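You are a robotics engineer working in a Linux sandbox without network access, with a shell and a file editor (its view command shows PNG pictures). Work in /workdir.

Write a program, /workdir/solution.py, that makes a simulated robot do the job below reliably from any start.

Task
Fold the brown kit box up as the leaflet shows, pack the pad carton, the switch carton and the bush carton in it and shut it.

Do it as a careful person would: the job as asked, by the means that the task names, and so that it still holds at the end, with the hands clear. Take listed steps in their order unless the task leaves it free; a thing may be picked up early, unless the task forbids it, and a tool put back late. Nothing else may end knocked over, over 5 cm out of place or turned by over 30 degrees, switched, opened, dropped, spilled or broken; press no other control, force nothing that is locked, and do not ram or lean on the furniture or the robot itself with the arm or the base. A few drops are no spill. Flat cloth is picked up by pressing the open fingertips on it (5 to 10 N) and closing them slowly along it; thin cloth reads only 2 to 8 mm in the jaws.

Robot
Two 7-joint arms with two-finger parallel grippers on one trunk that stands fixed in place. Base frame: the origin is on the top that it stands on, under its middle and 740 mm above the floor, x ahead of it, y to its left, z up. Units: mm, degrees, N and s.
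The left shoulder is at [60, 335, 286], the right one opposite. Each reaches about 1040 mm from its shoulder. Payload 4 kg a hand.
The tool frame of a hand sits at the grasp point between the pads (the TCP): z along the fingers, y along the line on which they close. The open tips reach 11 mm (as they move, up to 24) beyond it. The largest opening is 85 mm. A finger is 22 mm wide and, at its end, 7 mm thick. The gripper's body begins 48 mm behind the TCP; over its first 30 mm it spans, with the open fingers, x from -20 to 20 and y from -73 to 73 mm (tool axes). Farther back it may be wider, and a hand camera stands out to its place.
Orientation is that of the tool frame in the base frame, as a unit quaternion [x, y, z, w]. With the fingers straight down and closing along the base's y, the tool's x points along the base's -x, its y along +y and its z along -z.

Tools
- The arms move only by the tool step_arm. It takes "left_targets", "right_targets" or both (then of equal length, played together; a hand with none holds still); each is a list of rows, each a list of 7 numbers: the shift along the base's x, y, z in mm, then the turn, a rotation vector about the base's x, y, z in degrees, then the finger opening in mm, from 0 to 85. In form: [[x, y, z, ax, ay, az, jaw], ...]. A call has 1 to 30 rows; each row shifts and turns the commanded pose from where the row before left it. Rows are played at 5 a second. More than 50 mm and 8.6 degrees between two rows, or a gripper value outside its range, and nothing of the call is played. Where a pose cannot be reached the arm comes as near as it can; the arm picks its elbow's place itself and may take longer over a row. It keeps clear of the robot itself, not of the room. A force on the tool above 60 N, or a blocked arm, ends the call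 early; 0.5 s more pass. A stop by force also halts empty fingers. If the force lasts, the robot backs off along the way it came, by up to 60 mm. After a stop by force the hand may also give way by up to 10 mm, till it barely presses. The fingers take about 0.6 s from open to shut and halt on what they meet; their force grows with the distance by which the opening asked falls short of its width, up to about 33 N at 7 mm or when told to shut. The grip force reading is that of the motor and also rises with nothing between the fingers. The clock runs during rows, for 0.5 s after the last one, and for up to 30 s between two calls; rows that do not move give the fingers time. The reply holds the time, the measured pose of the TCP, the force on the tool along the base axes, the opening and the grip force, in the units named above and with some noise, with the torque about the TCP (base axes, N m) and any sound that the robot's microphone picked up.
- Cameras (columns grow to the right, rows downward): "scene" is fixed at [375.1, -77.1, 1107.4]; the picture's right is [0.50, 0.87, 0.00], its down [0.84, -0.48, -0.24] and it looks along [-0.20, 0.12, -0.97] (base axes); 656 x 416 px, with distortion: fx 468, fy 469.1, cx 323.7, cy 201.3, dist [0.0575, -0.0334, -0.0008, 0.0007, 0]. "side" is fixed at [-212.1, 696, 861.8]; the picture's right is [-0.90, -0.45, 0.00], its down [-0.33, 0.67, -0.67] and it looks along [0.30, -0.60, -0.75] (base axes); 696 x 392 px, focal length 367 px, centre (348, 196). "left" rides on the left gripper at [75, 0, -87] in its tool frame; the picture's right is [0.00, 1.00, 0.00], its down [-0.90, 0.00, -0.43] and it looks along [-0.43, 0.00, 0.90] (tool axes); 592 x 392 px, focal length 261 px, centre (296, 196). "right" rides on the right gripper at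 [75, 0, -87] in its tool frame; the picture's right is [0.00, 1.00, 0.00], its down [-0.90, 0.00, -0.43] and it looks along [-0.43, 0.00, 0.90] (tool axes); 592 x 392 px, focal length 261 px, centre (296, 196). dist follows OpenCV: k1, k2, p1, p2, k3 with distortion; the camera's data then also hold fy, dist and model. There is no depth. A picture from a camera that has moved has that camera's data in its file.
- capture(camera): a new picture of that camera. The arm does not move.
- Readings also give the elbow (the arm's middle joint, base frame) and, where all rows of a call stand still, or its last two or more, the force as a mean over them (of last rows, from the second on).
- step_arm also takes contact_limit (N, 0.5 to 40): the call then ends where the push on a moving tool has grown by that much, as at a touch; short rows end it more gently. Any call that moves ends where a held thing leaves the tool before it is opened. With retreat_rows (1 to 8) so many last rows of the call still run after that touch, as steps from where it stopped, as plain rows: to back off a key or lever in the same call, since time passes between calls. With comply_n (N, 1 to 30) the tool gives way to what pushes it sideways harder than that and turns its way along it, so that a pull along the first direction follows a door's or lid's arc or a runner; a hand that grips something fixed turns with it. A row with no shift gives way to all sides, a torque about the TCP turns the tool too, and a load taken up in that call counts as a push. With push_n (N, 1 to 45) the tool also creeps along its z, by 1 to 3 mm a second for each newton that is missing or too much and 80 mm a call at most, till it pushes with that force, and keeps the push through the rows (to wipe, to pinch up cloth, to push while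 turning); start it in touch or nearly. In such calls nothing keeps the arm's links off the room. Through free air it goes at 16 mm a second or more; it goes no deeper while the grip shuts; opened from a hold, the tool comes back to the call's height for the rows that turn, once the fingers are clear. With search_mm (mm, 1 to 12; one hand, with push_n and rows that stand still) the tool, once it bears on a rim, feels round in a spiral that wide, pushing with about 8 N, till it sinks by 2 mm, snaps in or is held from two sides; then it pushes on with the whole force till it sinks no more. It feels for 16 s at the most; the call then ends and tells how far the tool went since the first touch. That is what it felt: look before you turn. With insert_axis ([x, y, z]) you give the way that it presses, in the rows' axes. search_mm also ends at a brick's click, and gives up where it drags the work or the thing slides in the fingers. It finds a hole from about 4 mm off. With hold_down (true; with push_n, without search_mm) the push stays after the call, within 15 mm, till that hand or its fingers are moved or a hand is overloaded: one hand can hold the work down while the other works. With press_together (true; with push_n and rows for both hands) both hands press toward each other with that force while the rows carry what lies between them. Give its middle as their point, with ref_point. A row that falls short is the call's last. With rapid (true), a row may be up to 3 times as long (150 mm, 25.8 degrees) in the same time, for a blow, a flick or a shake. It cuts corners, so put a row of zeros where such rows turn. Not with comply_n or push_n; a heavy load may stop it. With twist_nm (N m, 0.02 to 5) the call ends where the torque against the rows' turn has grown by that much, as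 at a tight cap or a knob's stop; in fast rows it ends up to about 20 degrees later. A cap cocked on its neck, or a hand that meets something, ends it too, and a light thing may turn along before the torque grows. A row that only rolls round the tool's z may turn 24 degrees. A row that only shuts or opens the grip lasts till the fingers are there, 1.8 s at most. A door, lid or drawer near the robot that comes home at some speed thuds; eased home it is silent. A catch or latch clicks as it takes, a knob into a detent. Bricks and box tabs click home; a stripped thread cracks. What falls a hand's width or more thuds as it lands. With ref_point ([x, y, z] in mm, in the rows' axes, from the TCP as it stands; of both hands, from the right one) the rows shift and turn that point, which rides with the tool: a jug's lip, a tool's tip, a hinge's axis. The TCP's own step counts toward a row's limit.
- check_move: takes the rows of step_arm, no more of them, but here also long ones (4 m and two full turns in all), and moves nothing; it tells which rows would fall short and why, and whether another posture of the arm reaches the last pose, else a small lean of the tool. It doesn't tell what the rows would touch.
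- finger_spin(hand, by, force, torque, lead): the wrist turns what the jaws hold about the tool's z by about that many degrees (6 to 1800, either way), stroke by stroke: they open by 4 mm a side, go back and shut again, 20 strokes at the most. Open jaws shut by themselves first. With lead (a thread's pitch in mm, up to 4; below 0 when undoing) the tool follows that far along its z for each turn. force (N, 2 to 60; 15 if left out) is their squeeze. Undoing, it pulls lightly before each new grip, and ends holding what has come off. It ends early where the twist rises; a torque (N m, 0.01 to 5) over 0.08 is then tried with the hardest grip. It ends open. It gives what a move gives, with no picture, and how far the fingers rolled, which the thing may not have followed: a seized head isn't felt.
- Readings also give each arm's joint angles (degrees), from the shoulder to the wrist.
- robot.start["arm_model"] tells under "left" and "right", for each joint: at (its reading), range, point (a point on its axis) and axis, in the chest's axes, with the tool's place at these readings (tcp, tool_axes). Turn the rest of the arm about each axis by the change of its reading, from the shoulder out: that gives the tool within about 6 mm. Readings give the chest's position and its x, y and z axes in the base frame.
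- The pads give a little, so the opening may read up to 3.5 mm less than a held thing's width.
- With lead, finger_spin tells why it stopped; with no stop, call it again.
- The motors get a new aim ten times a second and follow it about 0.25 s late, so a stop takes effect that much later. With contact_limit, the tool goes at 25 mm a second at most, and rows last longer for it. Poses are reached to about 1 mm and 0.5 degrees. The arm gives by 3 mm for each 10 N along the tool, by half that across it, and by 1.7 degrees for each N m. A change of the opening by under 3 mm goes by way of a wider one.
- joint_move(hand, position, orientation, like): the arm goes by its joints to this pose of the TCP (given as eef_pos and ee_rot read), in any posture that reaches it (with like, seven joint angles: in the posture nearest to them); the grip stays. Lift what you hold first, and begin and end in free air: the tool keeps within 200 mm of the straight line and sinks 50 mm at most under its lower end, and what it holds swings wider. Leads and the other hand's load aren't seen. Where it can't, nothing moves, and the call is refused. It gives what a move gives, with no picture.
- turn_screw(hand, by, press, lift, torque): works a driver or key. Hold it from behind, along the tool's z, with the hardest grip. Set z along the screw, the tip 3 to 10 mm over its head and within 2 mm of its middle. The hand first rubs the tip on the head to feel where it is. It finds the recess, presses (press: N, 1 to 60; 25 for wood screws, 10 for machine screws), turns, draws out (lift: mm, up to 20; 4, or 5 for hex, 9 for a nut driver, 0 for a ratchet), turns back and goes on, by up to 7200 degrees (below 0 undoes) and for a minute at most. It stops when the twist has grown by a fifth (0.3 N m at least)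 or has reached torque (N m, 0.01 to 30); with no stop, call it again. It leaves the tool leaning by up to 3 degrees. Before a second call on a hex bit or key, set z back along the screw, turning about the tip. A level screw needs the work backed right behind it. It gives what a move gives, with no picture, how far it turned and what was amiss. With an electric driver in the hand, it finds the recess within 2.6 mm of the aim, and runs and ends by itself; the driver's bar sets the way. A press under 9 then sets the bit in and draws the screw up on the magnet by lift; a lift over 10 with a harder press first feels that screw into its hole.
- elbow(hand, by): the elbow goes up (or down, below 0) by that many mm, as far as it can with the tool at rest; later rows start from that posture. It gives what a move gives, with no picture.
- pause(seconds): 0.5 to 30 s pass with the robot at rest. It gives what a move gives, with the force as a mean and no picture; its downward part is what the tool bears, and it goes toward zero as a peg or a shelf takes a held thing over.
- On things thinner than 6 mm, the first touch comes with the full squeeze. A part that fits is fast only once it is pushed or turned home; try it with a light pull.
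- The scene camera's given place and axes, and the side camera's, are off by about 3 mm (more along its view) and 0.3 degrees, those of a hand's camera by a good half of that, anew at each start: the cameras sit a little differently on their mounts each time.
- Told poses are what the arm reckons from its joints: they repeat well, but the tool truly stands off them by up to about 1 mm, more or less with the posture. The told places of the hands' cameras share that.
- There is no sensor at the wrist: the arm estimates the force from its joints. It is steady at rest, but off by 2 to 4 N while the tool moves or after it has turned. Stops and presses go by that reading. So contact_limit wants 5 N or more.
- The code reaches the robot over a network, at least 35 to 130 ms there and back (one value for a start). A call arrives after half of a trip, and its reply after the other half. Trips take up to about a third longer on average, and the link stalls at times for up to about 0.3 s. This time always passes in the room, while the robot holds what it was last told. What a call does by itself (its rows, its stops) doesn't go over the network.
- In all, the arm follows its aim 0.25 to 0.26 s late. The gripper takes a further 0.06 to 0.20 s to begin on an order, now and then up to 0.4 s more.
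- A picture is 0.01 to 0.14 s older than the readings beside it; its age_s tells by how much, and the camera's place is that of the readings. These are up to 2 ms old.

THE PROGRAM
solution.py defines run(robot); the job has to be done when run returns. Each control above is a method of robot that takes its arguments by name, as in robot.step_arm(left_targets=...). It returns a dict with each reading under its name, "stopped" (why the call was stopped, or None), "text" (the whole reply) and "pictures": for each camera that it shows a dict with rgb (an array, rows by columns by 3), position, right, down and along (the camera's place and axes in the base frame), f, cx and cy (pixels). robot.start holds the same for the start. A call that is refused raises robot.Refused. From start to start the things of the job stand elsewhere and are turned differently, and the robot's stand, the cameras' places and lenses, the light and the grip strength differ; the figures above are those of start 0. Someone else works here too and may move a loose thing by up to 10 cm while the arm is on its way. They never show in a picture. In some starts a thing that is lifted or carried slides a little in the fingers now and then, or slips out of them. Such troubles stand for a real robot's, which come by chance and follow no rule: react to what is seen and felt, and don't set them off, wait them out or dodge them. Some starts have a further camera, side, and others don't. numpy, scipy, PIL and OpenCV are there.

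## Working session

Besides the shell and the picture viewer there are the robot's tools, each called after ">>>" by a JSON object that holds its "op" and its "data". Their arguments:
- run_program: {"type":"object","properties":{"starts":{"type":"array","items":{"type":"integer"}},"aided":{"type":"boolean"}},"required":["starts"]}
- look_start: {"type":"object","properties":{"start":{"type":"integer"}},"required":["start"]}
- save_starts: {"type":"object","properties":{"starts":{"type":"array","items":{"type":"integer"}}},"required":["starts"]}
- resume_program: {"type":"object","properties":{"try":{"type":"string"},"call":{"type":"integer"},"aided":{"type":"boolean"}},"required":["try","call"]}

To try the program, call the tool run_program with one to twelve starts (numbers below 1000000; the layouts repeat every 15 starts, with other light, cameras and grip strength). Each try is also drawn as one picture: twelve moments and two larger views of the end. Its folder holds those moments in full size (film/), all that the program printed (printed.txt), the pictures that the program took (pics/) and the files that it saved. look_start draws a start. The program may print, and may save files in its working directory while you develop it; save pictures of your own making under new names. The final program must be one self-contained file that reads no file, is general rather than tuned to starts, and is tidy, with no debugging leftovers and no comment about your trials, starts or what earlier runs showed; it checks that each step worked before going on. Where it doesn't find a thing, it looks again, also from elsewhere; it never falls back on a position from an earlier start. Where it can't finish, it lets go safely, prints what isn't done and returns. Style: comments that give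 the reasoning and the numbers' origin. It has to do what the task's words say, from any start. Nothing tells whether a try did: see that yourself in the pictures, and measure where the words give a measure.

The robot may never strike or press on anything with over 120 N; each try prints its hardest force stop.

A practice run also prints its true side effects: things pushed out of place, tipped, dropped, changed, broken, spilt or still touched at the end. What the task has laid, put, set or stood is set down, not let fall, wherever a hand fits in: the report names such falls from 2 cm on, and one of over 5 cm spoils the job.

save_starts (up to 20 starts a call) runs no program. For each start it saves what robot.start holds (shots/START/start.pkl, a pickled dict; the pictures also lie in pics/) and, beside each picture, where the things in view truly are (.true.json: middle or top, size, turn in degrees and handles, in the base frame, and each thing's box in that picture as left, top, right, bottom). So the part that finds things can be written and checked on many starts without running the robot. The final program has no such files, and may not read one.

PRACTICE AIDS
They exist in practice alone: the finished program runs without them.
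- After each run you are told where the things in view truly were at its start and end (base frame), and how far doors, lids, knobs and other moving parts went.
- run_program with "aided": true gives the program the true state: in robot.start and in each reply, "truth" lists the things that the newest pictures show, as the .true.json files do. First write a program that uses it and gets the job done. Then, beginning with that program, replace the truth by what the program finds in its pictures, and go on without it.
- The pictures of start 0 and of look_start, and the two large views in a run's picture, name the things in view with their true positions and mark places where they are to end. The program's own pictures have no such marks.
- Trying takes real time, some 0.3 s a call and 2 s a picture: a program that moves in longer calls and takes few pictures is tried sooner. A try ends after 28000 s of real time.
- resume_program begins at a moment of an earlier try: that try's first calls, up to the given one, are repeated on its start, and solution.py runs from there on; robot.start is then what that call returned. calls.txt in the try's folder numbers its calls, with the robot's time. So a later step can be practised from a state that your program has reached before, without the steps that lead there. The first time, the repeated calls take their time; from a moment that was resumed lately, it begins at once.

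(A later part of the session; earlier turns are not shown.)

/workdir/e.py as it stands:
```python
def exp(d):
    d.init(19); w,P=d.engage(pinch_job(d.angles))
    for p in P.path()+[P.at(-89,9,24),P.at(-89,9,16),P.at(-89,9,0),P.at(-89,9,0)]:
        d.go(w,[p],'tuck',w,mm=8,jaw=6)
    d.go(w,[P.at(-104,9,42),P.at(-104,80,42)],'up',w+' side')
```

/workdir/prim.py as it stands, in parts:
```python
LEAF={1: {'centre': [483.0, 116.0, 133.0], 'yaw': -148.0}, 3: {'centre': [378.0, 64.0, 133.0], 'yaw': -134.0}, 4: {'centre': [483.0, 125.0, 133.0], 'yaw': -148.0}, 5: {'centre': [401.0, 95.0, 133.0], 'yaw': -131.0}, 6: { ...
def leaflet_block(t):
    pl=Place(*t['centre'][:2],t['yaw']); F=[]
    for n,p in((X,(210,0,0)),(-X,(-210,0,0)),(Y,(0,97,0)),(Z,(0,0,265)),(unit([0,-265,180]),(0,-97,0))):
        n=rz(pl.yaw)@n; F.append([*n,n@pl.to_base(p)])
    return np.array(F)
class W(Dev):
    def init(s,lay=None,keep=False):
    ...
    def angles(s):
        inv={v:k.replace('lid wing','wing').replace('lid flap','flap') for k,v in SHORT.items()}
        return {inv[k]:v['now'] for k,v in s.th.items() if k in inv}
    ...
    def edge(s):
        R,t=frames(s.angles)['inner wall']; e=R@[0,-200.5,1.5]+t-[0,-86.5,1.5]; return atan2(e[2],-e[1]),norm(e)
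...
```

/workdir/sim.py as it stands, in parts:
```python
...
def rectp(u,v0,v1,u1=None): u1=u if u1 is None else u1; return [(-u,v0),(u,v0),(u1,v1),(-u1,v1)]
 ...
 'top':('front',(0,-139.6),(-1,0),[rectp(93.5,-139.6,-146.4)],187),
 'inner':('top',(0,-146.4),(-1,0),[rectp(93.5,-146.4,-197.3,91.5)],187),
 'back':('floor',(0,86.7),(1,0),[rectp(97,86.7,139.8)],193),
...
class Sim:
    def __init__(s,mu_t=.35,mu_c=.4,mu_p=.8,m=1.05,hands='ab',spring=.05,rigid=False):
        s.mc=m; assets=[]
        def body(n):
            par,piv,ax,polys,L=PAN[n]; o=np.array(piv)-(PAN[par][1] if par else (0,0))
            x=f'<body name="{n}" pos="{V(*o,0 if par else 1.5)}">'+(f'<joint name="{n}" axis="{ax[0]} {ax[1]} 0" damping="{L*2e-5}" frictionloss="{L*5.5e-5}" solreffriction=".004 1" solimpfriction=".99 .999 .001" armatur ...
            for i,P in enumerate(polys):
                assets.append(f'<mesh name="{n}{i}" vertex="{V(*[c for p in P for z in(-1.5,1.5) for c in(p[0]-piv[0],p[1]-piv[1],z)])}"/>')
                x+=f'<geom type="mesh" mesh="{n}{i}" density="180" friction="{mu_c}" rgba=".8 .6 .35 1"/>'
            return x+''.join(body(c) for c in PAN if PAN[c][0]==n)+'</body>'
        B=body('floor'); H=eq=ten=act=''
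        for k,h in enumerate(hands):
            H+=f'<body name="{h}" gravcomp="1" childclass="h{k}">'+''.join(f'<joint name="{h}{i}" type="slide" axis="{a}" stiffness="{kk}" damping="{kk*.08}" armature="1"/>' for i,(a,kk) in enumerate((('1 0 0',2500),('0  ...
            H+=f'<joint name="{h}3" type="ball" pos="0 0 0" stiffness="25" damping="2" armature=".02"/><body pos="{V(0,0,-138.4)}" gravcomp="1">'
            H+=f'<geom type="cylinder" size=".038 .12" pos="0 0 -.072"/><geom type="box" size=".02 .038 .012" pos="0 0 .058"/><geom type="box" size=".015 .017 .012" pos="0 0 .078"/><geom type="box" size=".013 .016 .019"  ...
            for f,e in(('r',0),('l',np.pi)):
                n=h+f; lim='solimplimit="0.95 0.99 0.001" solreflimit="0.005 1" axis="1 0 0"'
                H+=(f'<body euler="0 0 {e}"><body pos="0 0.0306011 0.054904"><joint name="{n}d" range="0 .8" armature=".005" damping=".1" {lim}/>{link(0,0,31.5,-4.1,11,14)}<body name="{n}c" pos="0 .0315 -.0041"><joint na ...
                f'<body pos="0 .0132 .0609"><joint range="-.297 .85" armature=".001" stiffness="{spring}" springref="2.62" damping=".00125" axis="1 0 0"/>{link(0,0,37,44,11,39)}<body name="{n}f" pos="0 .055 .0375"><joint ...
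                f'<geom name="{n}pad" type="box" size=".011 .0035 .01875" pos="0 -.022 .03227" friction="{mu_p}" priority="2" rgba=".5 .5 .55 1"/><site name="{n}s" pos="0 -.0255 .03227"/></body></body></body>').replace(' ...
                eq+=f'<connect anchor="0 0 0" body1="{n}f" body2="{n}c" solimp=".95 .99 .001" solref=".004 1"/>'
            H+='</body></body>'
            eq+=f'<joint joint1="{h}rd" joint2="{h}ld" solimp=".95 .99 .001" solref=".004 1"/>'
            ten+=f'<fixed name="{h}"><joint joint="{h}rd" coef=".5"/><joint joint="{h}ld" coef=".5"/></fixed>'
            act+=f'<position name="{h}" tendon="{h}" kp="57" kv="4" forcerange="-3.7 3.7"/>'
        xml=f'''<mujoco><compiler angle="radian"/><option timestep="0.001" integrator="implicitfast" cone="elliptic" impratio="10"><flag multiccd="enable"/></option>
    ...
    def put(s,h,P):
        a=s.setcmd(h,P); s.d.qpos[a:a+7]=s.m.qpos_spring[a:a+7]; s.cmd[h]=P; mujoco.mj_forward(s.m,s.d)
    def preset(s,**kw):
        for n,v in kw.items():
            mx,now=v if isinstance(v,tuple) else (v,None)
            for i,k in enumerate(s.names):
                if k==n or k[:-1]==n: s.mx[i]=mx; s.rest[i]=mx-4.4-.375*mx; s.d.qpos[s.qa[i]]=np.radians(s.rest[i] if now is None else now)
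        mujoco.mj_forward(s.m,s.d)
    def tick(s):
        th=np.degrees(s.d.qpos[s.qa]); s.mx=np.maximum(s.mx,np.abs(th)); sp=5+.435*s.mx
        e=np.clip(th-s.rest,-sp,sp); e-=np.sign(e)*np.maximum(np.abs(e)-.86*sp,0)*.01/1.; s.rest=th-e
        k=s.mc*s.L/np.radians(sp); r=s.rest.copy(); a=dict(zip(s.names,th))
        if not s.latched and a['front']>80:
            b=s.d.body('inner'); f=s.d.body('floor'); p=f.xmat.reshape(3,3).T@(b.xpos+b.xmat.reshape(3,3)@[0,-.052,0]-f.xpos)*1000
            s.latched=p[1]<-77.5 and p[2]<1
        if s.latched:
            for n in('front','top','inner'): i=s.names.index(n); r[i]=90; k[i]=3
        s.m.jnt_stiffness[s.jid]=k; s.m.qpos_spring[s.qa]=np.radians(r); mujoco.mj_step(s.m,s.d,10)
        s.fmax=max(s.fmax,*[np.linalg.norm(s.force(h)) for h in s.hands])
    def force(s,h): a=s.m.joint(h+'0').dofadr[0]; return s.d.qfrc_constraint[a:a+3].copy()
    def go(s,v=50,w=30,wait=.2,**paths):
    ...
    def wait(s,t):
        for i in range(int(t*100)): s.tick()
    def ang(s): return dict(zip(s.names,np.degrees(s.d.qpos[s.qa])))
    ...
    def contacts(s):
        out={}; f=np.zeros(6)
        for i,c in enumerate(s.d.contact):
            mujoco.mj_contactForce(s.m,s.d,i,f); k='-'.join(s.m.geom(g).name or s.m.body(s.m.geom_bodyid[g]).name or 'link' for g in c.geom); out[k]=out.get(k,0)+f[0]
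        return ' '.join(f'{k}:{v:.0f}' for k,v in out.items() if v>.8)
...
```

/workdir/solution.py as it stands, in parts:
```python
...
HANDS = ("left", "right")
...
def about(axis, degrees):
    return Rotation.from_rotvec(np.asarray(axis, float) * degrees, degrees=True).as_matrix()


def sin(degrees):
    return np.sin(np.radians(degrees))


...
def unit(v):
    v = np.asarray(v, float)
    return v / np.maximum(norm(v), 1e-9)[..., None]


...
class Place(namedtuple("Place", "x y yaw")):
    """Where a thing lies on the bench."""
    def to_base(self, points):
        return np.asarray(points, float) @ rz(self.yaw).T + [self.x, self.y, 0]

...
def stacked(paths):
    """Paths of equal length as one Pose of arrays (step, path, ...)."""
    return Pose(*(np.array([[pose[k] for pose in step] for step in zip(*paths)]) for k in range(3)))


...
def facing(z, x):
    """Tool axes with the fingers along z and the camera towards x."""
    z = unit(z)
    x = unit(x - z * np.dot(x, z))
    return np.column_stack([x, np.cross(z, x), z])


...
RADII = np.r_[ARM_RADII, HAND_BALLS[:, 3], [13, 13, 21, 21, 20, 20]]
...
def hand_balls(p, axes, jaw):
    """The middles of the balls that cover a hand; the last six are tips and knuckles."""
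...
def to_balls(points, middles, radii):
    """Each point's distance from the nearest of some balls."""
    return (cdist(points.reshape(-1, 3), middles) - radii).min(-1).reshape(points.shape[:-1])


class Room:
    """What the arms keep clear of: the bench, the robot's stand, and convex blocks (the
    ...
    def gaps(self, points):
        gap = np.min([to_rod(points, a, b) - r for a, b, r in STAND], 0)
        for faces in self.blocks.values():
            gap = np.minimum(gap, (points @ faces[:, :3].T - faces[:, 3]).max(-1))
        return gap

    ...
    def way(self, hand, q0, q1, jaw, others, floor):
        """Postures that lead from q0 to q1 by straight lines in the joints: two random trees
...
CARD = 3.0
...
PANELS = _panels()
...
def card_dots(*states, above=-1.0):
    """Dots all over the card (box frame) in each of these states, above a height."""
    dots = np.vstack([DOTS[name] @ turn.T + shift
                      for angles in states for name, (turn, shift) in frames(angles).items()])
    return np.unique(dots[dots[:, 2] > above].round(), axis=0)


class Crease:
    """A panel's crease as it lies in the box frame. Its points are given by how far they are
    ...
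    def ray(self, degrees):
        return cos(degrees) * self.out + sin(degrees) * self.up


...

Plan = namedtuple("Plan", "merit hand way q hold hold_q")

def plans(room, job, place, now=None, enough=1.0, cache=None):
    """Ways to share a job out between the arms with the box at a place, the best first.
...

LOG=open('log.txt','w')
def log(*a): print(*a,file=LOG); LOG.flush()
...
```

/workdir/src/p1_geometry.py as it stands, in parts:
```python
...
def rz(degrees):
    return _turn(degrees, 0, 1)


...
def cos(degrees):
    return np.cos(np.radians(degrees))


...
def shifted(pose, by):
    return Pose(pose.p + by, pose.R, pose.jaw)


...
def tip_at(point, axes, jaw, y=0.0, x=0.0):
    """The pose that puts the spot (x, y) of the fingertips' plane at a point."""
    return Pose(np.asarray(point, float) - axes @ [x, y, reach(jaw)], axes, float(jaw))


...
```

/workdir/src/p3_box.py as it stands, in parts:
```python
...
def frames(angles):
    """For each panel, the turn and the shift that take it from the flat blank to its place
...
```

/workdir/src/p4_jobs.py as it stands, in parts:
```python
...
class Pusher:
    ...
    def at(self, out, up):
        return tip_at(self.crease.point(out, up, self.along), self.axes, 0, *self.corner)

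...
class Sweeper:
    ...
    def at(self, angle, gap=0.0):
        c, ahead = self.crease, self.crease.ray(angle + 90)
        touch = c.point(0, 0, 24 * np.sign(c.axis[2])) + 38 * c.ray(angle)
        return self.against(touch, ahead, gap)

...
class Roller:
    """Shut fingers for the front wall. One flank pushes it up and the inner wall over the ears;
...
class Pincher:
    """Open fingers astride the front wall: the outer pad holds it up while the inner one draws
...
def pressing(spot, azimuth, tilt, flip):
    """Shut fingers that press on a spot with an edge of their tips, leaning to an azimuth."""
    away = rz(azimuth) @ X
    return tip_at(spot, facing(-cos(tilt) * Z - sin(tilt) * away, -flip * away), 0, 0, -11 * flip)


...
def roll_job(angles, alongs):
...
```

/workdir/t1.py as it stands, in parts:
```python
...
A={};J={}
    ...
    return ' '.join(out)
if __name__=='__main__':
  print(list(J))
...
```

```bash
cd /workdir && python3 - <<'E'
s=open('sim.py').read()
s=s.replace("[rectp(93.5,-146.4,-197.3,91.5)]","[rectp(93.5,-146.4,-197.3,91.5)]+[[(k*36.5,-190),(k*70,-190),(k*70,-200.5),(k*36.5,-200.5)] for k in(1,-1)]")
s=s.replace("rigid=False):","rigid=False,grip=1.):").replace('forcerange="-3.7 3.7"','forcerange="{-3.7*grip} {3.7*grip}"')
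s=s.replace("k=s.mc*s.L/np.radians(sp)","k=s.mc*s.L/np.radians(sp)*(1.05-.4*np.exp(-s.mx/25))")
open('sim.py','w').write(s)
E
cat > t0.py <<'E'
from sim import Sim
import glob,sys
for f in sorted(glob.glob('src/p[1-4]*.py')): exec(open(f).read())
def test(P,mu,off=(0,0,0),grip=1,skip=0,**pre):
    s=Sim(mu_t=.5,mu_p=.75,mu_c=mu,grip=grip)
    s.preset(side=149,fear=142,**pre)
    hp=pressing((0,78,3),90,60,1); s.put('b',shifted(hp,20*Z)); s.wait(.3); s.go(b=[shifted(hp,-12*Z)])
    P=[shifted(p,off) for p in P]; s.put('a',shifted(P[0],[0,-30,60])); s.wait(.5); out=[]
    for p in P:
        s.go(a=[p],v=40,wait=0.15); a=s.ang(); c=s.contacts(); out.append('%.0f/%.0f/%.0f F%.0f,%.0f N%d'%(a['front'],a['top'],a['inner'],*s.force('a')[1:],sum(map(int,re.findall(r'a.pad-inner:(\d+)',c)))))
    a=s.ang(); print(mu,' | '.join(out[skip:]))
def face(R,pts): # inner tip (y,z), tilt
    return [R.at(-89,z-(y+89)*np.tan(np.radians(t)),(y+89)/cos(t),t) for y,z,t in pts]
if __name__=='__main__':
  R=Pincher(0,1); Q=Roller(0,0,-1)
  for mu in(.6,.9):
    test([Q.at(*p) for p in[(-110,60,1),(-85,70,1),(-45,58,1),(-56,50,-1),(-48,39,-1),(-51,29,-1),(-62,13,-1,8),(-76,14,-1,12),(-84,16,-1,12),(-92,18,-1,12),(-100,20,-1,12)]],mu,skip=5,front=90,top=96,inner=44)
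    test([R.at(-125,25,75,25),R.at(-89,32,70,25)]+face(R,[(-42,57,25),(-44,40,22),(-52,26,15),(-62,18,8),(-72,16,8),(-80,17,10),(-89,18,10)]),mu,skip=1,front=90,top=96,inner=44)
E
python3 t0.py
```

```text
0.6 87/82/51 F1,5 N4 | 89/90/66 F3,5 N4 | 89/87/77 F18,-1 N18 | 89/82/85 F23,-3 N22 | 89/76/94 F28,-4 N28 | 89/70/106 F29,-4 N28
0.6 83/56/23 F-6,1 N0 | 65/65/37 F-16,-1 N20 | 64/68/43 F-17,8 N29 | 60/65/50 F-16,2 N30 | 76/52/26 F-14,4 N7 | 67/55/30 F-21,6 N3 | 60/51/39 F-27,2 N9 | 49/56/47 F-17,-5 N6
0.9 90/61/56 F-4,40 N34 | 89/85/72 F2,4 N3 | 89/85/80 F17,-2 N16 | 89/82/84 F23,-3 N22 | 89/79/89 F30,-4 N28 | 89/76/95 F33,-4 N32
0.9 83/56/23 F-6,2 N0 | 65/65/37 F-16,-1 N21 | 64/67/44 F-16,9 N30 | 61/60/42 F-4,1 N0 | 75/53/25 F-14,5 N7 | 67/56/29 F-21,7 N13 | 60/52/38 F-25,-1 N10 | 49/57/46 F-17,-6 N6
```

```bash
cd /workdir && tail -8 runs/021_start19/calls.txt | tr '\n' ';'; cat > e.py <<'E'
def exp(d):
    d.init(19,keep=True); w='left'; P=Roller(0,-28,-1); A=P.at(0,0,-1,6).R; s=-np.sign(A[2,1]); k=np.sign(A[0,1])*s
    def at(u,y,z,jaw,yaw): return tip_at((u,y,z),rz(k*yaw)@A,jaw,s*(jaw/2+7),11)
    for p in [at(0,-82,16,0,0),at(-20,-82,22,0,0),at(-20,-82,22,85,0),at(-20,-82,22,85,12)]+[at(-20,-82,z,85,12) for z in(15,11,7,3,-1)]:
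        d.go(w,[p],'tuck',w,mm=6,jaw=10)
    d.go(w,[at(-20,-80,24,85,12),at(-20,-60,30,85,0),at(-20,-60,90,85,0)],'up',w+' side')
E
./build src/x_dev.py prim.py e.py
```

```text
147 240.1 s step_arm;148 240.2 s capture;149 241.6 s step_arm;150 241.7 s capture;151 243.9 s step_arm;152 244.1 s capture;153 244.2 s capture;154 244.3 s capture;
```

>>> {"op": "resume_program", "data": {"try": "021_start19", "call": 149, "aided": true}}

```text
start 19: the program ran to its end; ended at 259 s after 25 calls; force stops 0; side effects: kit box is still touched; picture: runs/028_start19/film.png
truly, at the start (base frame, mm): brown kit box middle [264.0, 379.0, 2.0], turned 112.0 degrees; pad carton middle [474.0, 504.0, 10.0], turned 115.0 degrees; brown kit box inside top [263.0, 378.0, 3.0], turned 112.0 degrees; switch carton middle [526.0, 617.0, 13.0], turned 127.0 degrees; bush carton middle [427.0, 650.0, 10.0], turned -18.0 degrees; leaflet middle [483.0, 125.0, 133.0], turned -148.0 degrees; brown kit box inner wall middle [424.0, 445.0, 2.0], turned to -0.0 degrees (shut 90.0, open 0.0); brown kit box wall top middle [397.0, 434.0, 2.0], turned to -0.0 degrees (shut 90.0, open 0.0); brown kit box front wall middle [369.0, 422.0, 2.0], turned to -0.0 degrees (shut 90.0, open 0.0); brown kit box right front ear middle [322.0, 536.0, 2.0], turned to -0.0 degrees (shut 90.0, open 0.0); brown kit box left front ear middle [415.0, 308.0, 2.0], turned to -0.0 degrees (shut 90.0, open 0.0); brown kit box left side middle [311.0, 265.0, 2.0], turned to 0.0 degrees (shut 90.0, open 0.0); brown kit box right side middle [218.0, 493.0, 2.0], turned to 0.0 degrees (shut 90.0, open 0.0); brown kit box left back ear middle [207.0, 223.0, 2.0], turned to 0.0 degrees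 (shut 90.0, open 0.0); brown kit box left lid wing middle [100.0, 189.0, 2.0], turned to 0.0 degrees (shut 90.0, open 0.0); brown kit box back wall middle [160.0, 336.0, 2.0], turned to -0.0 degrees (shut 90.0, open 0.0)
truly, at the end (base frame, mm): brown kit box middle [267.0, 375.0, 2.0], turned 112.0 degrees; pad carton middle [474.0, 504.0, 10.0], turned 115.0 degrees; brown kit box inside top [266.0, 374.0, 3.0], turned 112.0 degrees; switch carton middle [526.0, 617.0, 13.0], turned 127.0 degrees; bush carton middle [427.0, 650.0, 10.0], turned -18.0 degrees; brown kit box back wall middle [162.0, 333.0, 2.0], turned to 0.0 degrees (shut 90.0, open 0.0); brown kit box wall top middle [345.0, 405.0, 55.0], turned to 81.0 degrees (shut 90.0, open 0.0); brown kit box right side middle [232.0, 465.0, 28.0], turned to 89.0 degrees (shut 90.0, open 0.0); brown kit box right back ear middle [126.0, 428.0, 28.0], turned to -8.5 degrees (shut 90.0, open 0.0); brown kit box inner wall middle [341.0, 404.0, 30.0], turned to 98.2 degrees (shut 90.0, open 0.0); brown kit box front wall middle [348.0, 407.0, 28.0], turned to 89.5 degrees (shut 90.0, open 0.0); brown kit box right front ear middle [320.0, 468.0, 29.0], turned to 89.6 degrees (shut 90.0, open 0.0); brown kit box left side middle [303.0, 285.0, 28.0], turned to 89.0 degrees (shut 90.0, open 0.0); brown kit box left back ear middle [200.0, 239.0, 28.0], turned to -8.5 degrees (shut 90.0, open 0.0); brown kit box lid middle [61.0, 294.0, 2.0], turned to -0.0 degrees (shut 90.0, open 0.0); brown kit box right lid wing middle [17.0, 397.0, 2.0], turned to 0.0 degrees (shut 90.0, open 0.0)
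truly, parts that move: brown kit box inner wall turns from 90 (shut) to 0 (open) degrees: -0 at the start, -0 to 121.2 on the way, 98.2 at the end; brown kit box wall top turns from 90 (shut) to 0 (open) degrees: -0 at the start, -0 to 85.6 on the way, 81 at the end; brown kit box front wall turns from 90 (shut) to 0 (open) degrees: -0 at the start, -0 to 91.9 on the way, 89.5 at the end; brown kit box right front ear turns from 90 (shut) to 0 (open) degrees: -0 at the start, -0 to 98 on the way, 89.6 at the end; brown kit box left front ear turns from 90 (shut) to 0 (open) degrees: -0 at the start, -0 to 98.3 on the way, 89.6 at the end; brown kit box left side turns from 90 (shut) to 0 (open) degrees: 0 at the start, 0 to 89 on the way, 89 at the end; brown kit box right side turns from 90 (shut) to 0 (open) degrees: 0 at the start, 0 to 89 on the way, 89 at the end; brown kit box left back ear turns from 90 (shut) to 0 (open) degrees: 0 at the start, -8.5 to 0 on the way, -8.5 at the end
```

```bash
cd /workdir && ./l2
```

```text
 -> inner=121 front=90 top=57 fearL=90 fearR=90 sideR=88 bearR=-8 sideL=88 bearL=-8 
tuck t244 l err [-0.0,2.5,-2.8] F [0,9,-3]
tuck t246 l err [2.6,2.5,-1.7] F [6,8,-1] -> top=59 
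tuck t248 l err [-0.1,1.4,-1.0] F [0,6,0] w 85.2 /85
tuck t250 l err [0.3,2.1,-1.2] F [0,9,0] w 85.2 /85
tuck t251 l err [-1.8,2.1,1.6] F [-2,10,5] w 86.5 /85
tuck t252 l err [-1.9,2.0,5.0] F [-2,12,14] w 86.8 /85 -> inner=119 top=60 
tuck t253 l err [-1.5,2.1,7.2] F [-4,12,22] w 86.8 /85 -> inner=107 top=73 
tuck t254 l err [-1.6,2.0,9.6] F [-4,14,28] w 86.8 /85 heard: click,click -> inner=98 top=82 sideR=89 
tuck t255 l err [-1.2,1.9,12.6] F [-4,13,35] w 86.8 /85 -> inner=95 top=86 sideL=89 up t259 l err [-0.6,0.5,0.6] F [1,-1,-1] w 85.2 /85 -> inner=98 top=81 
```

```bash
cd /workdir
cat > t0b.py <<'E'
from sim import Sim
import glob,sys
from multiprocessing import Pool
for f in sorted(glob.glob('src/p[1-4]*.py')): exec(open(f).read())
R=Roller(0,0,-1)
def spot(f,t,i,r):
    M,s=frames({'front wall':f,'wall top':t,'inner wall':i})['inner wall']; p=M@[0,-146.4-r,0]+s; e=M@[0,-197.5,0]+s; a=f+t+i
    if a<90: return (e[1],max(1.5,e[2]-(51-r)),1)
    if a<184: return (p[1],p[2],1)
    return (p[1],p[2],-1,np.interp(a,[225,270],[4,8]))
def test(a):
    path,mu,mp,off=a
    s=Sim(mu_t=.5,mu_p=mp,mu_c=mu)
    s.preset(side=149,fear=142,top=15,inner=26)
    hp=pressing((0,78,3),90,60,1); s.put('b',shifted(hp,20*Z)); s.wait(.3); s.go(b=[shifted(hp,-14*Z)])
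    P=[shifted(R.at(*spot(*p)),[0,*off]) for p in path]; s.put('a',shifted(P[0],[0,-15,10])); s.wait(.5); out=[]; F=np.zeros(2)
    for p in P:
        s.go(a=[p],v=60,wait=0.05); a=s.ang(); out.append('%.0f/%.0f/%.0f'%(a['front'],a['top'],a['inner'])); F=np.maximum(F,np.abs(s.force('a')[1:])*(p is not P[-1]))
    return '%s %s %s F%d,%d'%(out[3],out[7],out[-1],*F)
if __name__=='__main__':
  for path in eval(sys.argv[1]):
    A=[(path,mu,mp,off) for mu,mp in((.9,.68),(.6,.85)) for off in((0,0),(3,0),(-3,0),(0,2),(0,-2))]
    for a,r in zip(A,Pool(2).map(test,A)): print(a[1:],r)
E
time python3 t0b.py "[[(0,5,12,38),(0,20,34,38),(0,20,60,38),(0,20,I,35),(10,22,I-8,37),(30,25,I-10,39),(55,25,I-10,42),(168-I,25,I-10,47),(90,30,I-8,30),(90,45,85,35),(90,58,95,39),(90,65,105,40),(90,65,122,38)] for I in(78,92)]"
```

```text
(0.9, 0.68, (0, 0)) 2/44/45 90/47/41 89/87/77 F10,10
(0.9, 0.68, (3, 0)) 3/44/47 90/45/43 89/87/77 F9,6
(0.9, 0.68, (-3, 0)) 1/40/47 90/46/43 89/84/81 F13,11
(0.9, 0.68, (0, 2)) 2/43/45 90/45/41 89/86/79 F7,7
(0.9, 0.68, (0, -2)) 2/43/44 90/49/42 89/86/79 F9,9
(0.6, 0.85, (0, 0)) 0/40/50 90/44/45 89/86/78 F10,11
(0.6, 0.85, (3, 0)) 0/38/57 90/39/50 89/86/79 F9,7
(0.6, 0.85, (-3, 0)) 0/34/53 90/41/48 89/86/79 F15,14
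(0.6, 0.85, (0, 2)) -0/41/50 90/42/44 89/86/78 F13,11
(0.6, 0.85, (0, -2)) 0/41/50 90/46/45 89/86/79 F12,12
(0.9, 0.68, (0, 0)) 1/55/45 87/55/38 89/87/77 F10,10
(0.9, 0.68, (3, 0)) 1/57/47 88/54/38 89/84/81 F9,7
(0.9, 0.68, (-3, 0)) 2/48/47 84/54/42 89/87/77 F15,13
(0.9, 0.68, (0, 2)) 1/54/45 85/54/38 89/88/76 F7,7
(0.9, 0.68, (0, -2)) 1/55/45 89/56/38 89/85/80 F13,12
(0.6, 0.85, (0, 0)) -0/49/53 84/51/45 89/86/78 F11,12
(0.6, 0.85, (3, 0)) -0/45/63 86/44/51 89/84/81 F9,6
(0.6, 0.85, (-3, 0)) -0/42/56 81/49/50 89/86/79 F16,15
(0.6, 0.85, (0, 2)) -0/48/53 82/50/45 89/87/78 F9,11
(0.6, 0.85, (0, -2)) -0/49/53 86/53/45 89/86/79 F12,12
real	0m31.128s
user	0m51.461s
sys	0m0.158s
```

```bash
cd /workdir && sed -n '113,122p' runs/023_start19/calls.txt | tr '\n' ';'; cat > e.py <<'E'
def spot(f,t,i,r):
    M,s=frames({'front wall':f,'wall top':t,'inner wall':i})['inner wall']; p=M@[0,-146.4-r,0]+s; e=M@[0,-197.5,0]+s; a=f+t+i
    if a<90: return (e[1],max(1.5,e[2]-(51-r)),1)
    if a<184: return (p[1],p[2],1)
    return (p[1],p[2],-1,np.interp(a,[225,270],[4,8]))
def exp(d):
    d.init(19,keep=True); w='left'; P=roll_job(d.angles,(-15,)).ways[5]; I=88
    for x in [(0,5,12,38),(0,20,34,38),(0,20,60,38),(0,20,I,35),(10,22,I-8,37),(30,25,I-10,39),(55,25,I-10,42),(168-I,25,I-10,47),(90,30,I-8,30),(90,45,85,35),(90,58,95,39),(90,65,105,40),(90,65,122,38)]:
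        if not d.go(w,[P.at(*spot(*x))],'tuck',w,mm=8,contact_limit=25): break
E
./build src/x_dev.py prim.py e.py
```

```text
113 219.2 s step_arm;114 220.6 s step_arm;115 221.6 s step_arm;116 223.4 s step_arm;117 223.5 s capture;118 224.7 s step_arm;119 224.9 s capture;120 226.2 s step_arm;121 228.7 s step_arm;122 228.8 s capture;
```

>>> {"op": "resume_program", "data": {"try": "023_start19", "call": 118, "aided": true}}

```text
start 19: the program ran to its end; ended at 248 s after 29 calls; force stops 0; side effects: kit box is still touched; kit box inner is still touched; picture: runs/029_start19/film.png
truly, at the start (base frame, mm): brown kit box middle [264.0, 379.0, 2.0], turned 112.0 degrees; pad carton middle [474.0, 504.0, 10.0], turned 115.0 degrees; brown kit box inside top [263.0, 378.0, 3.0], turned 112.0 degrees; switch carton middle [526.0, 617.0, 13.0], turned 127.0 degrees; bush carton middle [427.0, 650.0, 10.0], turned -18.0 degrees; leaflet middle [483.0, 125.0, 133.0], turned -148.0 degrees; brown kit box inner wall middle [424.0, 445.0, 2.0], turned to -0.0 degrees (shut 90.0, open 0.0); brown kit box wall top middle [397.0, 434.0, 2.0], turned to -0.0 degrees (shut 90.0, open 0.0); brown kit box front wall middle [369.0, 422.0, 2.0], turned to -0.0 degrees (shut 90.0, open 0.0); brown kit box right front ear middle [322.0, 536.0, 2.0], turned to -0.0 degrees (shut 90.0, open 0.0); brown kit box left front ear middle [415.0, 308.0, 2.0], turned to -0.0 degrees (shut 90.0, open 0.0); brown kit box left side middle [311.0, 265.0, 2.0], turned to 0.0 degrees (shut 90.0, open 0.0); brown kit box right side middle [218.0, 493.0, 2.0], turned to 0.0 degrees (shut 90.0, open 0.0); brown kit box left back ear middle [207.0, 223.0, 2.0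], turned to 0.0 degrees (shut 90.0, open 0.0); brown kit box left lid wing middle [100.0, 189.0, 2.0], turned to 0.0 degrees (shut 90.0, open 0.0); brown kit box back wall middle [160.0, 336.0, 2.0], turned to -0.0 degrees (shut 90.0, open 0.0)
truly, at the end (base frame, mm): brown kit box middle [263.0, 369.0, 1.0], turned 110.0 degrees; pad carton middle [474.0, 504.0, 10.0], turned 115.0 degrees; brown kit box inside top [262.0, 369.0, 3.0], turned 110.0 degrees; switch carton middle [526.0, 617.0, 13.0], turned 127.0 degrees; bush carton middle [427.0, 650.0, 10.0], turned -18.0 degrees; brown kit box inner wall middle [334.0, 396.0, 34.0], turned to 129.0 degrees (shut 90.0, open 0.0); brown kit box wall top middle [342.0, 399.0, 57.0], turned to 37.3 degrees (shut 90.0, open 0.0); brown kit box front wall middle [344.0, 399.0, 28.0], turned to 90.5 degrees (shut 90.0, open 0.0); brown kit box left front ear middle [365.0, 335.0, 28.0], turned to 89.9 degrees (shut 90.0, open 0.0); brown kit box back wall middle [157.0, 330.0, 2.0], turned to 0.2 degrees (shut 90.0, open 0.0); brown kit box right side middle [229.0, 460.0, 28.0], turned to 89.2 degrees (shut 90.0, open 0.0); brown kit box right front ear middle [318.0, 462.0, 28.0], turned to 89.9 degrees (shut 90.0, open 0.0); brown kit box right back ear middle [123.0, 436.0, 28.0], turned to -31.3 degrees (shut 90.0, open 0.0); brown kit box left side middle [297.0, 278.0, 28.0], turned to 89.2 degrees (shut 90.0, open 0.0); brown kit box left back ear middle [200.0, 227.0, 28.0], turned to -29.5 degrees (shut 90.0, open 0.0); brown kit box lid middle [56.0, 292.0, 2.0], turned to -0.2 degrees (shut 90.0, open 0.0)
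truly, parts that move: brown kit box inner wall turns from 90 (shut) to 0 (open) degrees: -0 at the start, -0 to 132.3 on the way, 129 at the end; brown kit box wall top turns from 90 (shut) to 0 (open) degrees: -0 at the start, -0 to 37.3 on the way, 37.3 at the end; brown kit box front wall turns from 90 (shut) to 0 (open) degrees: -0 at the start, -0.1 to 90.6 on the way, 90.5 at the end; brown kit box right front ear turns from 90 (shut) to 0 (open) degrees: -0 at the start, -62.2 to 146.4 on the way, 89.9 at the end; brown kit box left front ear turns from 90 (shut) to 0 (open) degrees: -0 at the start, -60.7 to 146.9 on the way, 89.9 at the end; brown kit box left side turns from 90 (shut) to 0 (open) degrees: 0 at the start, 0 to 155.6 on the way, 89.2 at the end; brown kit box right side turns from 90 (shut) to 0 (open) degrees: 0 at the start, 0 to 156 on the way, 89.2 at the end; brown kit box left back ear turns from 90 (shut) to 0 (open) degrees: 0 at the start, -60.6 to 0 on the way, -29.5 at the end
```

```bash
cd /workdir && ./l2
```

```text
 -> sideR=90 inner=12 bearR=-31 top=5 fearL=84 sideL=89 fearR=84 bearL=-30 
tuck t229 l err [0.1,-0.7,0.4] F [-2,-4,1]
tuck t231 l err [-0.1,-2.7,1.6] F [-1,-6,1] -> inner=31 top=17 front=2 
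tuck t233 l err [-0.1,-1.1,0.9] F [0,-4,4] -> inner=59 top=20 front=0 
tuck t234 l err [0.5,-1.2,0.8] F [0,-4,1] -> inner=84 top=18 front=3 
tuck t236 l err [0.3,-0.4,-0.6] F [-1,-2,-1] -> inner=81 front=14 
tuck t237 l err [0.5,-0.8,0.2] F [-2,-4,2] -> inner=82 front=31 
tuck t239 l err [0.9,0.2,0.8] F [2,-3,0] -> sideR=87 inner=85 top=17 front=54 fearL=86 sideL=88 fearR=86 
tuck t242 l err [0.8,-0.2,0.5] F [1,0,3] -> inner=91 front=72 fearL=88 fearR=88 
tuck t243 l err [0.8,0.5,0.4] F [-1,0,2] -> inner=93 front=84 fearL=89 fearR=89 
tuck t244 l err [0.8,1.0,0.4] F [-1,0,2] -> inner=110 front=86 
tuck t246 l err [0.6,0.9,0.7] F [0,1,5] -> sideR=88 inner=130 front=90 
tuck t247 l err [0.9,3.9,1.1] F [-1,8,5] -> inner=132 top=28 sideL=89 
tuck t248 l err [2.1,5.9,-1.1] F [1,11,-1] -> inner=129 top=37 front=91 
```

```bash
cd /workdir && tail -6 runs/029_start19/calls.txt | tr '\n' ';'; cat > e.py <<'E'
def exp(d):
    d.init(19,keep=True); w='left'; P=Roller(0,-28,-1); A=P.at(0,0,-1,5).R; s=-np.sign(A[2,1]); k=np.sign(A[0,1])*s
    def at(u,y,z,jaw,yaw): return tip_at((u,y,z),rz(k*yaw)@A,jaw,s*(jaw/2+7),11)
    for p in [at(-15,-70,30,0,0),at(-15,-80,24,0,0),at(-15,-87,16,0,0),at(-15,-90,9,0,0),at(-15,-88,23,0,0),at(-15,-88,23,85,0),at(-15,-88,23,85,15)]+[at(-15,-88,z,85,15) for z in(11,5,-1)]:
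        d.go(w,[p],'tuck',w,mm=6,jaw=10)
    d.go(w,[at(-15,-84,24,85,12),at(-15,-60,30,85,0),at(-15,-60,90,85,0)],'up',w+' side')
E
./build src/x_dev.py prim.py e.py
```

```text
142 245.6 s step_arm;143 245.7 s capture;144 246.8 s step_arm;145 246.9 s capture;146 248.0 s step_arm;147 248.1 s capture;
```

>>> {"op": "resume_program", "data": {"try": "029_start19", "call": 142, "aided": true}}

```text
start 19: the program ran to its end; ended at 265 s after 26 calls; force stops 0; side effects: kit box is still touched; picture: runs/030_start19/film.png
truly, at the start (base frame, mm): brown kit box middle [264.0, 379.0, 2.0], turned 112.0 degrees; pad carton middle [474.0, 504.0, 10.0], turned 115.0 degrees; brown kit box inside top [263.0, 378.0, 3.0], turned 112.0 degrees; switch carton middle [526.0, 617.0, 13.0], turned 127.0 degrees; bush carton middle [427.0, 650.0, 10.0], turned -18.0 degrees; leaflet middle [483.0, 125.0, 133.0], turned -148.0 degrees; brown kit box inner wall middle [424.0, 445.0, 2.0], turned to -0.0 degrees (shut 90.0, open 0.0); brown kit box wall top middle [397.0, 434.0, 2.0], turned to -0.0 degrees (shut 90.0, open 0.0); brown kit box front wall middle [369.0, 422.0, 2.0], turned to -0.0 degrees (shut 90.0, open 0.0); brown kit box right front ear middle [322.0, 536.0, 2.0], turned to -0.0 degrees (shut 90.0, open 0.0); brown kit box left front ear middle [415.0, 308.0, 2.0], turned to -0.0 degrees (shut 90.0, open 0.0); brown kit box left side middle [311.0, 265.0, 2.0], turned to 0.0 degrees (shut 90.0, open 0.0); brown kit box right side middle [218.0, 493.0, 2.0], turned to 0.0 degrees (shut 90.0, open 0.0); brown kit box left back ear middle [207.0, 223.0, 2.0], turned to 0.0 degrees (shut 90.0, open 0.0); brown kit box left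 lid wing middle [100.0, 189.0, 2.0], turned to 0.0 degrees (shut 90.0, open 0.0); brown kit box back wall middle [160.0, 336.0, 2.0], turned to -0.0 degrees (shut 90.0, open 0.0)
truly, at the end (base frame, mm): brown kit box middle [264.0, 370.0, 1.0], turned 111.0 degrees; pad carton middle [474.0, 504.0, 10.0], turned 115.0 degrees; brown kit box inside top [263.0, 370.0, 3.0], turned 111.0 degrees; switch carton middle [526.0, 617.0, 13.0], turned 127.0 degrees; bush carton middle [427.0, 650.0, 10.0], turned -18.0 degrees; brown kit box back wall middle [159.0, 330.0, 2.0], turned to 0.3 degrees (shut 90.0, open 0.0); brown kit box right side middle [229.0, 461.0, 28.0], turned to 89.5 degrees (shut 90.0, open 0.0); brown kit box wall top middle [342.0, 401.0, 55.0], turned to 88.8 degrees (shut 90.0, open 0.0); brown kit box right back ear middle [123.0, 436.0, 28.0], turned to -31.3 degrees (shut 90.0, open 0.0); brown kit box inner wall middle [339.0, 399.0, 29.0], turned to 90.5 degrees (shut 90.0, open 0.0); brown kit box front wall middle [345.0, 402.0, 28.0], turned to 89.5 degrees (shut 90.0, open 0.0); brown kit box right front ear middle [318.0, 463.0, 28.0], turned to 89.6 degrees (shut 90.0, open 0.0); brown kit box left side middle [299.0, 280.0, 28.0], turned to 89.5 degrees (shut 90.0, open 0.0); brown kit box left back ear middle [203.0, 228.0, 28.0], turned to -29.5 degrees (shut 90.0, open 0.0); brown kit box lid middle [58.0, 291.0, 2.0], turned to -0.3 degrees (shut 90.0, open 0.0); brown kit box right lid wing middle [14.0, 394.0, 2.0], turned to 0.0 degrees (shut 90.0, open 0.0)
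truly, parts that move: brown kit box inner wall turns from 90 (shut) to 0 (open) degrees: -0 at the start, -0 to 134.5 on the way, 90.5 at the end; brown kit box wall top turns from 90 (shut) to 0 (open) degrees: -0 at the start, -0 to 90.7 on the way, 88.8 at the end; brown kit box front wall turns from 90 (shut) to 0 (open) degrees: -0 at the start, -0 to 90.7 on the way, 89.5 at the end; brown kit box right front ear turns from 90 (shut) to 0 (open) degrees: -0 at the start, -0 to 90 on the way, 89.6 at the end; brown kit box left front ear turns from 90 (shut) to 0 (open) degrees: -0 at the start, -0 to 89.6 on the way, 89.6 at the end; brown kit box left side turns from 90 (shut) to 0 (open) degrees: 0 at the start, 0 to 89.5 on the way, 89.5 at the end; brown kit box right side turns from 90 (shut) to 0 (open) degrees: 0 at the start, 0 to 89.8 on the way, 89.5 at the end; brown kit box left back ear turns from 90 (shut) to 0 (open) degrees: 0 at the start, -29.5 to 0 on the way, -29.5 at the end
```

```bash
cd /workdir && ./l2
```

```text
 -> inner=130 top=16 front=90 fearL=90 sideR=88 fearR=90 bearR=-31 sideL=88 bearL=-30 
tuck t248 l err [1.4,2.7,-1.6] F [1,7,3] -> inner=134 
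tuck t249 l err [1.7,4.3,1.7] F [0,12,10] -> inner=131 top=31 
tuck t250 l err [1.6,4.5,1.0] F [2,12,6] -> inner=124 top=54 front=91 
tuck t252 l err [1.8,5.3,0.9] F [2,14,6] -> inner=122 top=58 
tuck t253 l err [1.0,2.4,-3.5] F [0,8,0]
tuck t256 l err [-0.6,1.9,-3.0] F [-3,5,-1] w 85.2 /85 -> inner=121 
tuck t257 l err [-0.0,2.8,-2.4] F [0,5,-2] w 85.2 /85
tuck t258 l err [-0.1,2.6,4.6] F [-3,7,18] w 86.0 /85 -> top=59 
tuck t259 l err [-0.2,2.7,7.4] F [-2,8,26] w 86.0 /85 heard: click,click -> inner=100 top=81 front=90 
tuck t261 l err [0.1,2.6,11.6] F [-5,8,36] w 86.5 /85 -> inner=90 top=91 up t264 l err [0.6,0.1,-0.7] F [1,-1,-1] w 85.2 /85 -> top=89 
```

```bash
cd /workdir
cat > src/p4_jobs.py <<'E'
# ---------------------------------------------------------------- the folds

class Pusher:
    """Shut fingers that push a panel with their flank, the stiff way of the fingers. They lean
    along the crease as wanted, and 4 degrees inward so that the leading edge is the lowest."""

    def __init__(self, crease, along, lean, flip):
        self.crease, self.along, self.lean, self.flip = crease, along, lean, flip
        self.axes = facing(-cos(lean) * crease.ray(94) - sin(lean) * crease.axis, flip * crease.ray(4))
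        self.low = -np.sign(round(self.axes[:, 1] @ crease.up, 3))

    def at(self, out, up, flank=1, along=None):
        """The tips' leading (1) or trailing (-1) edge at a point."""
        point = self.crease.point(out, up, self.along if along is None else along)
        return tip_at(point, self.axes, 0, 7 * self.low, -11 * self.flip * flank)

    def against(self, hinge, angle, length, inset=16.0, gap=0.0, along=None):
        """Against the outside of a panel that points at an angle from a hinge (out, up): the
        flank on its edge while it overhangs, then the tips on its face, inset from the edge."""
        if angle < 90:
            spot = length * cos(angle) + gap, max(-hinge[1], length * sin(angle) - inset)
        else:
            spot = (length - inset) * cos(angle), (length - inset) * sin(angle)
        face = np.add(hinge, spot) + CARD / 2 * np.array([sin(angle), max(0, -cos(angle))])
        return self.at(*face, 1 if angle < 184 else -1, along)

    def astride(self, out, up, twist):
        """Open fingers at the front wall: the lower one's flank holds the inner wall in, and a
        twist brings the upper one over the wall's top."""
        point = self.crease.point(out, up - 92 * abs(sin(self.lean)), 18 * np.sign(self.lean))
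        axes = rz(twist * np.sign(self.lean)).T @ self.axes
        return tip_at(point, axes, 85, 49.5 * self.low, 11 * self.flip)


class Sweeper:
    """Shut fingers that swing an ear round, 38 mm from its crease and 28 mm down from its top."""

    def __init__(self, crease, axes):
        self.crease, self.axes = crease, axes
        self.hull = np.array([[x, y * way, z] for x in (-11, 11) for way in (-1, 1)
                              for y, z in ((7, 0), (13, -8), (13, -30))]) @ axes.T

    def at(self, angle, gap=0.0):
        c = self.crease
        return self.against(c.point(0, 0, 24 * np.sign(c.axis[2])) + 38 * c.ray(angle),
                            c.ray(angle + 90), gap)

    def against(self, touch, ahead, gap):
        return tip_at(touch - ((self.hull @ ahead).max() + CARD / 2 + gap) * ahead, self.axes, 0)

    def nudge(self):
        """Round the corner and against the side, which the ear's fold has pushed outward."""
        c = self.crease
        return [self.against(c.point(out, 0, 36 * np.sign(c.axis[2])), c.up, gap)
                for out, gap in ((40, 18), (-25, 18), (-25, -4), (-25, 12))]


def pressing(spot, azimuth, tilt, flip):
    """Shut fingers that press on a spot with an edge of their tips, leaning to an azimuth."""
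    away = rz(azimuth) @ X
    return tip_at(spot, facing(-cos(tilt) * Z - sin(tilt) * away, -flip * away), 0, 0, -11 * flip)


def _holds(xs, ys, z=CARD, azimuths=range(0, 360, 30), tilts=((25, 1), (25, -1), (42, 1))):
    return [[shifted(pose, 75 * Z), pose] for pose in (
        pressing((x, y, z), azimuth, tilt, flip) for x in xs for y in ys
        for azimuth in azimuths for tilt, flip in tilts)]


HOLDS = {"floor": _holds((-40, 0, 40), (-30, 50)), "lid": _holds((-25, 0, 25), (180, 220)),
         "rim": _holds((-50, -25, 0, 25, 50), (-84,), 56, (270,),
                       list(itertools.product((15, 25, 35), (1, -1))))}
HOLD_STACKS = {panel: stacked(paths) for panel, paths in HOLDS.items()}


class Job:
    """A piece of work for one hand while the other holds a panel down: the ways to do it, each
    one's main poses (box frame), and the states that the card goes through."""

    def __init__(self, hold, ways, outline, states):
        self.hold, self.ways, self.paths = hold, ways, [outline(way) for way in ways]
        self.stack, self.card = stacked(self.paths), card_dots(*states)
        self.raised = self.card[self.card[:, 2] > 8]
        if hold:
            balls = hand_balls(*HOLD_STACKS[hold])[1]
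            self.hold_merit = (to_balls(balls, self.raised, CARD / 2) - RADII[9:]).min(1) / 12
            if hold == "rim":
                self.hold_merit[:] = 1


def pushers(crease, alongs, leans=(0, 15, -15, 30, -30)):
    return [Pusher(crease, along, lean, flip) for lean in leans for along in alongs for flip in (1, -1)]


def sweep(angles, name, top):
    return [{**angles, name: angle} for angle in np.linspace(angles.get(name, 0), top, 6)]


def link(length, angle):
    return length * np.array([cos(angle), sin(angle)])


def fold_job(angles, name, top):
    length = PANELS[name].length
    alongs = (0, 18, -18) if "wing" in name else (0, 30, -30)
    return Job(PANELS[name].parent, pushers(Crease(name, angles), alongs), lambda way: [
        way.at(length + 10, 85), way.at(length + 10, 0),
        *(way.against((0, 0), angle, length) for angle in (45, 90, top))], sweep(angles, name, top))


def ear_job(angles, name, top):
    ways = [Sweeper(Crease(name, angles), about(rz(azimuth) @ X, tilt) @ facing(-Z, rz(roll) @ X))
            for tilt, azimuth in [(0, 0)] + [(22, a) for a in range(0, 360, 45)]
            for roll in (0, 90, 180, 270)]
    now = angles[name]
    return Job("floor", ways, lambda way: [
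        shifted(way.at(now, 10), 65 * Z), way.at(now, 10), way.at(60), way.at(110), way.at(top),
        *way.nudge()[1:2] * ("front" in name)], sweep(angles, name, top))


# Front wall, wall top and inner wall (degrees) and the tips' inset, on the way over. The inner
# crease is folded first and goes soft. Then the wall top stays steep and carries the tabs clear
# over the floor; folded first itself, it would jam them on the floor short of their slots.
ROLL = ((0, 20, 34, 13), (0, 20, 60, 13), (0, 20, 88, 16), (10, 22, 80, 14), (30, 25, 78, 12),
        (55, 25, 78, 9), (80, 25, 78, 4), (90, 30, 80, 21), (90, 45, 85, 16))


def roll_path(way):
    end = 18 * np.sign(way.lean)
    return [way.against(link(53.1, a) + link(6.8, a + b), a + b + c, 51.1, inset, along=end)
            for a, b, c, inset in ROLL] + [way.at(-17, 28, -1, end), way.at(-7, 22, -1, end)]


def roll_job(angles):
    ways = pushers(Crease("front wall", angles), (0, 53, -53), (28, -28, 23, -23, 34, -34))
    states = [{**angles, "front wall": a, "wall top": b, "inner wall": c} for a, b, c, _ in ROLL[::2]]
    return Job("floor", ways, lambda way: [way.at(124, 85), way.at(124, 0), *roll_path(way)[6::2],
                                           way.astride(-7, 56, 15)], states)


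def raise_path(way, start=0):
    return [way.against(link(52.9, a), a + 34, 163) for a in np.linspace(start, 92, 8)]


def raise_job(angles):
    return Job("floor", pushers(Crease("back wall", angles), (0, 50, -50)),
               lambda way: [way.at(228, 85), way.at(228, 0), *raise_path(way)[1::2]],
               sweep({**angles, "lid": 25}, "back wall", 92) + [{**angles, "lid": 12}])


def shut_path(way, last=90):
    return [way.against(link(52.9, 91), 90 + a, 163, 34 - a / 6) for a in np.linspace(20, last, 7)]


def shut_job(angles):
    back, lid = angles["back wall"], angles["lid"]

    def outline(way):
        behind = way.against(link(52.9, back), back + lid, 163, 25, 25)
        return [shifted(behind, 45 * Z), behind, *shut_path(way, 76)[::2]]

    return Job("rim", pushers(Crease("back wall", angles), (0, 45, -45)), outline,
               [angles] + sweep({**angles, "back wall": 90}, "lid", 90))


E
python3 - <<'E'
s=open('/workdir/solution.py').read()
a=s.index('Plan = namedtuple'); b=s.index("LOG=open")
open('/workdir/src/p4_jobs.py','a').write(s[a:b])
E
cat > t1.py <<'E'
import glob,sys,time
for f in sorted(glob.glob('src/p[1-4]*.py')): exec(open(f).read())
src=open('prim.py').read(); exec(src[:src.index('class W')])
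A={}; J=[]
def add(j,**k): J.append(j); A.update({n.replace('_',' '):v for n,v in k.items()})
for s in HANDS: add(fold_job(A,s+' side',160),**{s+' side':89,s+' front ear':-30,s+' back ear':-30})
for s in HANDS: add(ear_job(A,s+' front ear',150),**{s+' front ear':84})
add(roll_job(A),front_wall=90,wall_top=90,inner_wall=90)
for s in HANDS: add(ear_job(A,s+' back ear',150),**{s+' back ear':84})
for s in HANDS: add(fold_job(A,s+' wing',160),**{s+' wing':92})
add(fold_job(A,'flap',170),flap=97); add(raise_job(A),back_wall=51,lid=14); add(shut_job(A))
if __name__=='__main__':
  room=Room(); room.blocks['l']=leaflet_block(LEAF[4]); room.blocks['w']=np.array([[*unit([-1,1,0]),-465]])
  for yaw in(120,135,150,165):
    for t in(540,600,660):
        out=[]
        for n in(-20,40,100):
            pl=Place((t-n)*.7071,(t+n)*.7071,yaw); cache={}; r=''
            for j in J[5:]:
                P=plans(room,j,pl,cache=cache) if room.gaps(pl.to_base(j.raised)).min()>0 else None
                r+='x' if P is None else '.' if not P else str(int(max(p.merit for p in P)*9))
            out.append(r)
        print(yaw,t,*out)
E
python3 t1.py
```

```text
120 540 44.xxx. 945xxx. 983xxx.
120 600 6127x.. 9096xx. 9.66xx.
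120 660 90569.. 90972.. 3.86...
135 540 .7x.1.. 740x5.. 918xxx.
135 600 17x66.. 943x9.. 9.9xxx.
135 660 40.76.. 6.576.. ..97x..
150 540 x8xxxx. 85x.5.. 9.3x9..
150 600 .7xxxx. 98x.6.. 9.6x6..
150 660 07xxxx. 4..76.. ..776..
165 540 x9xxxx. 85xxxx. 8..27..
165 600 x9xxxx. 89xxxx. 9.206..
165 660 .9xxxx. .5xxxx. ..549..
```

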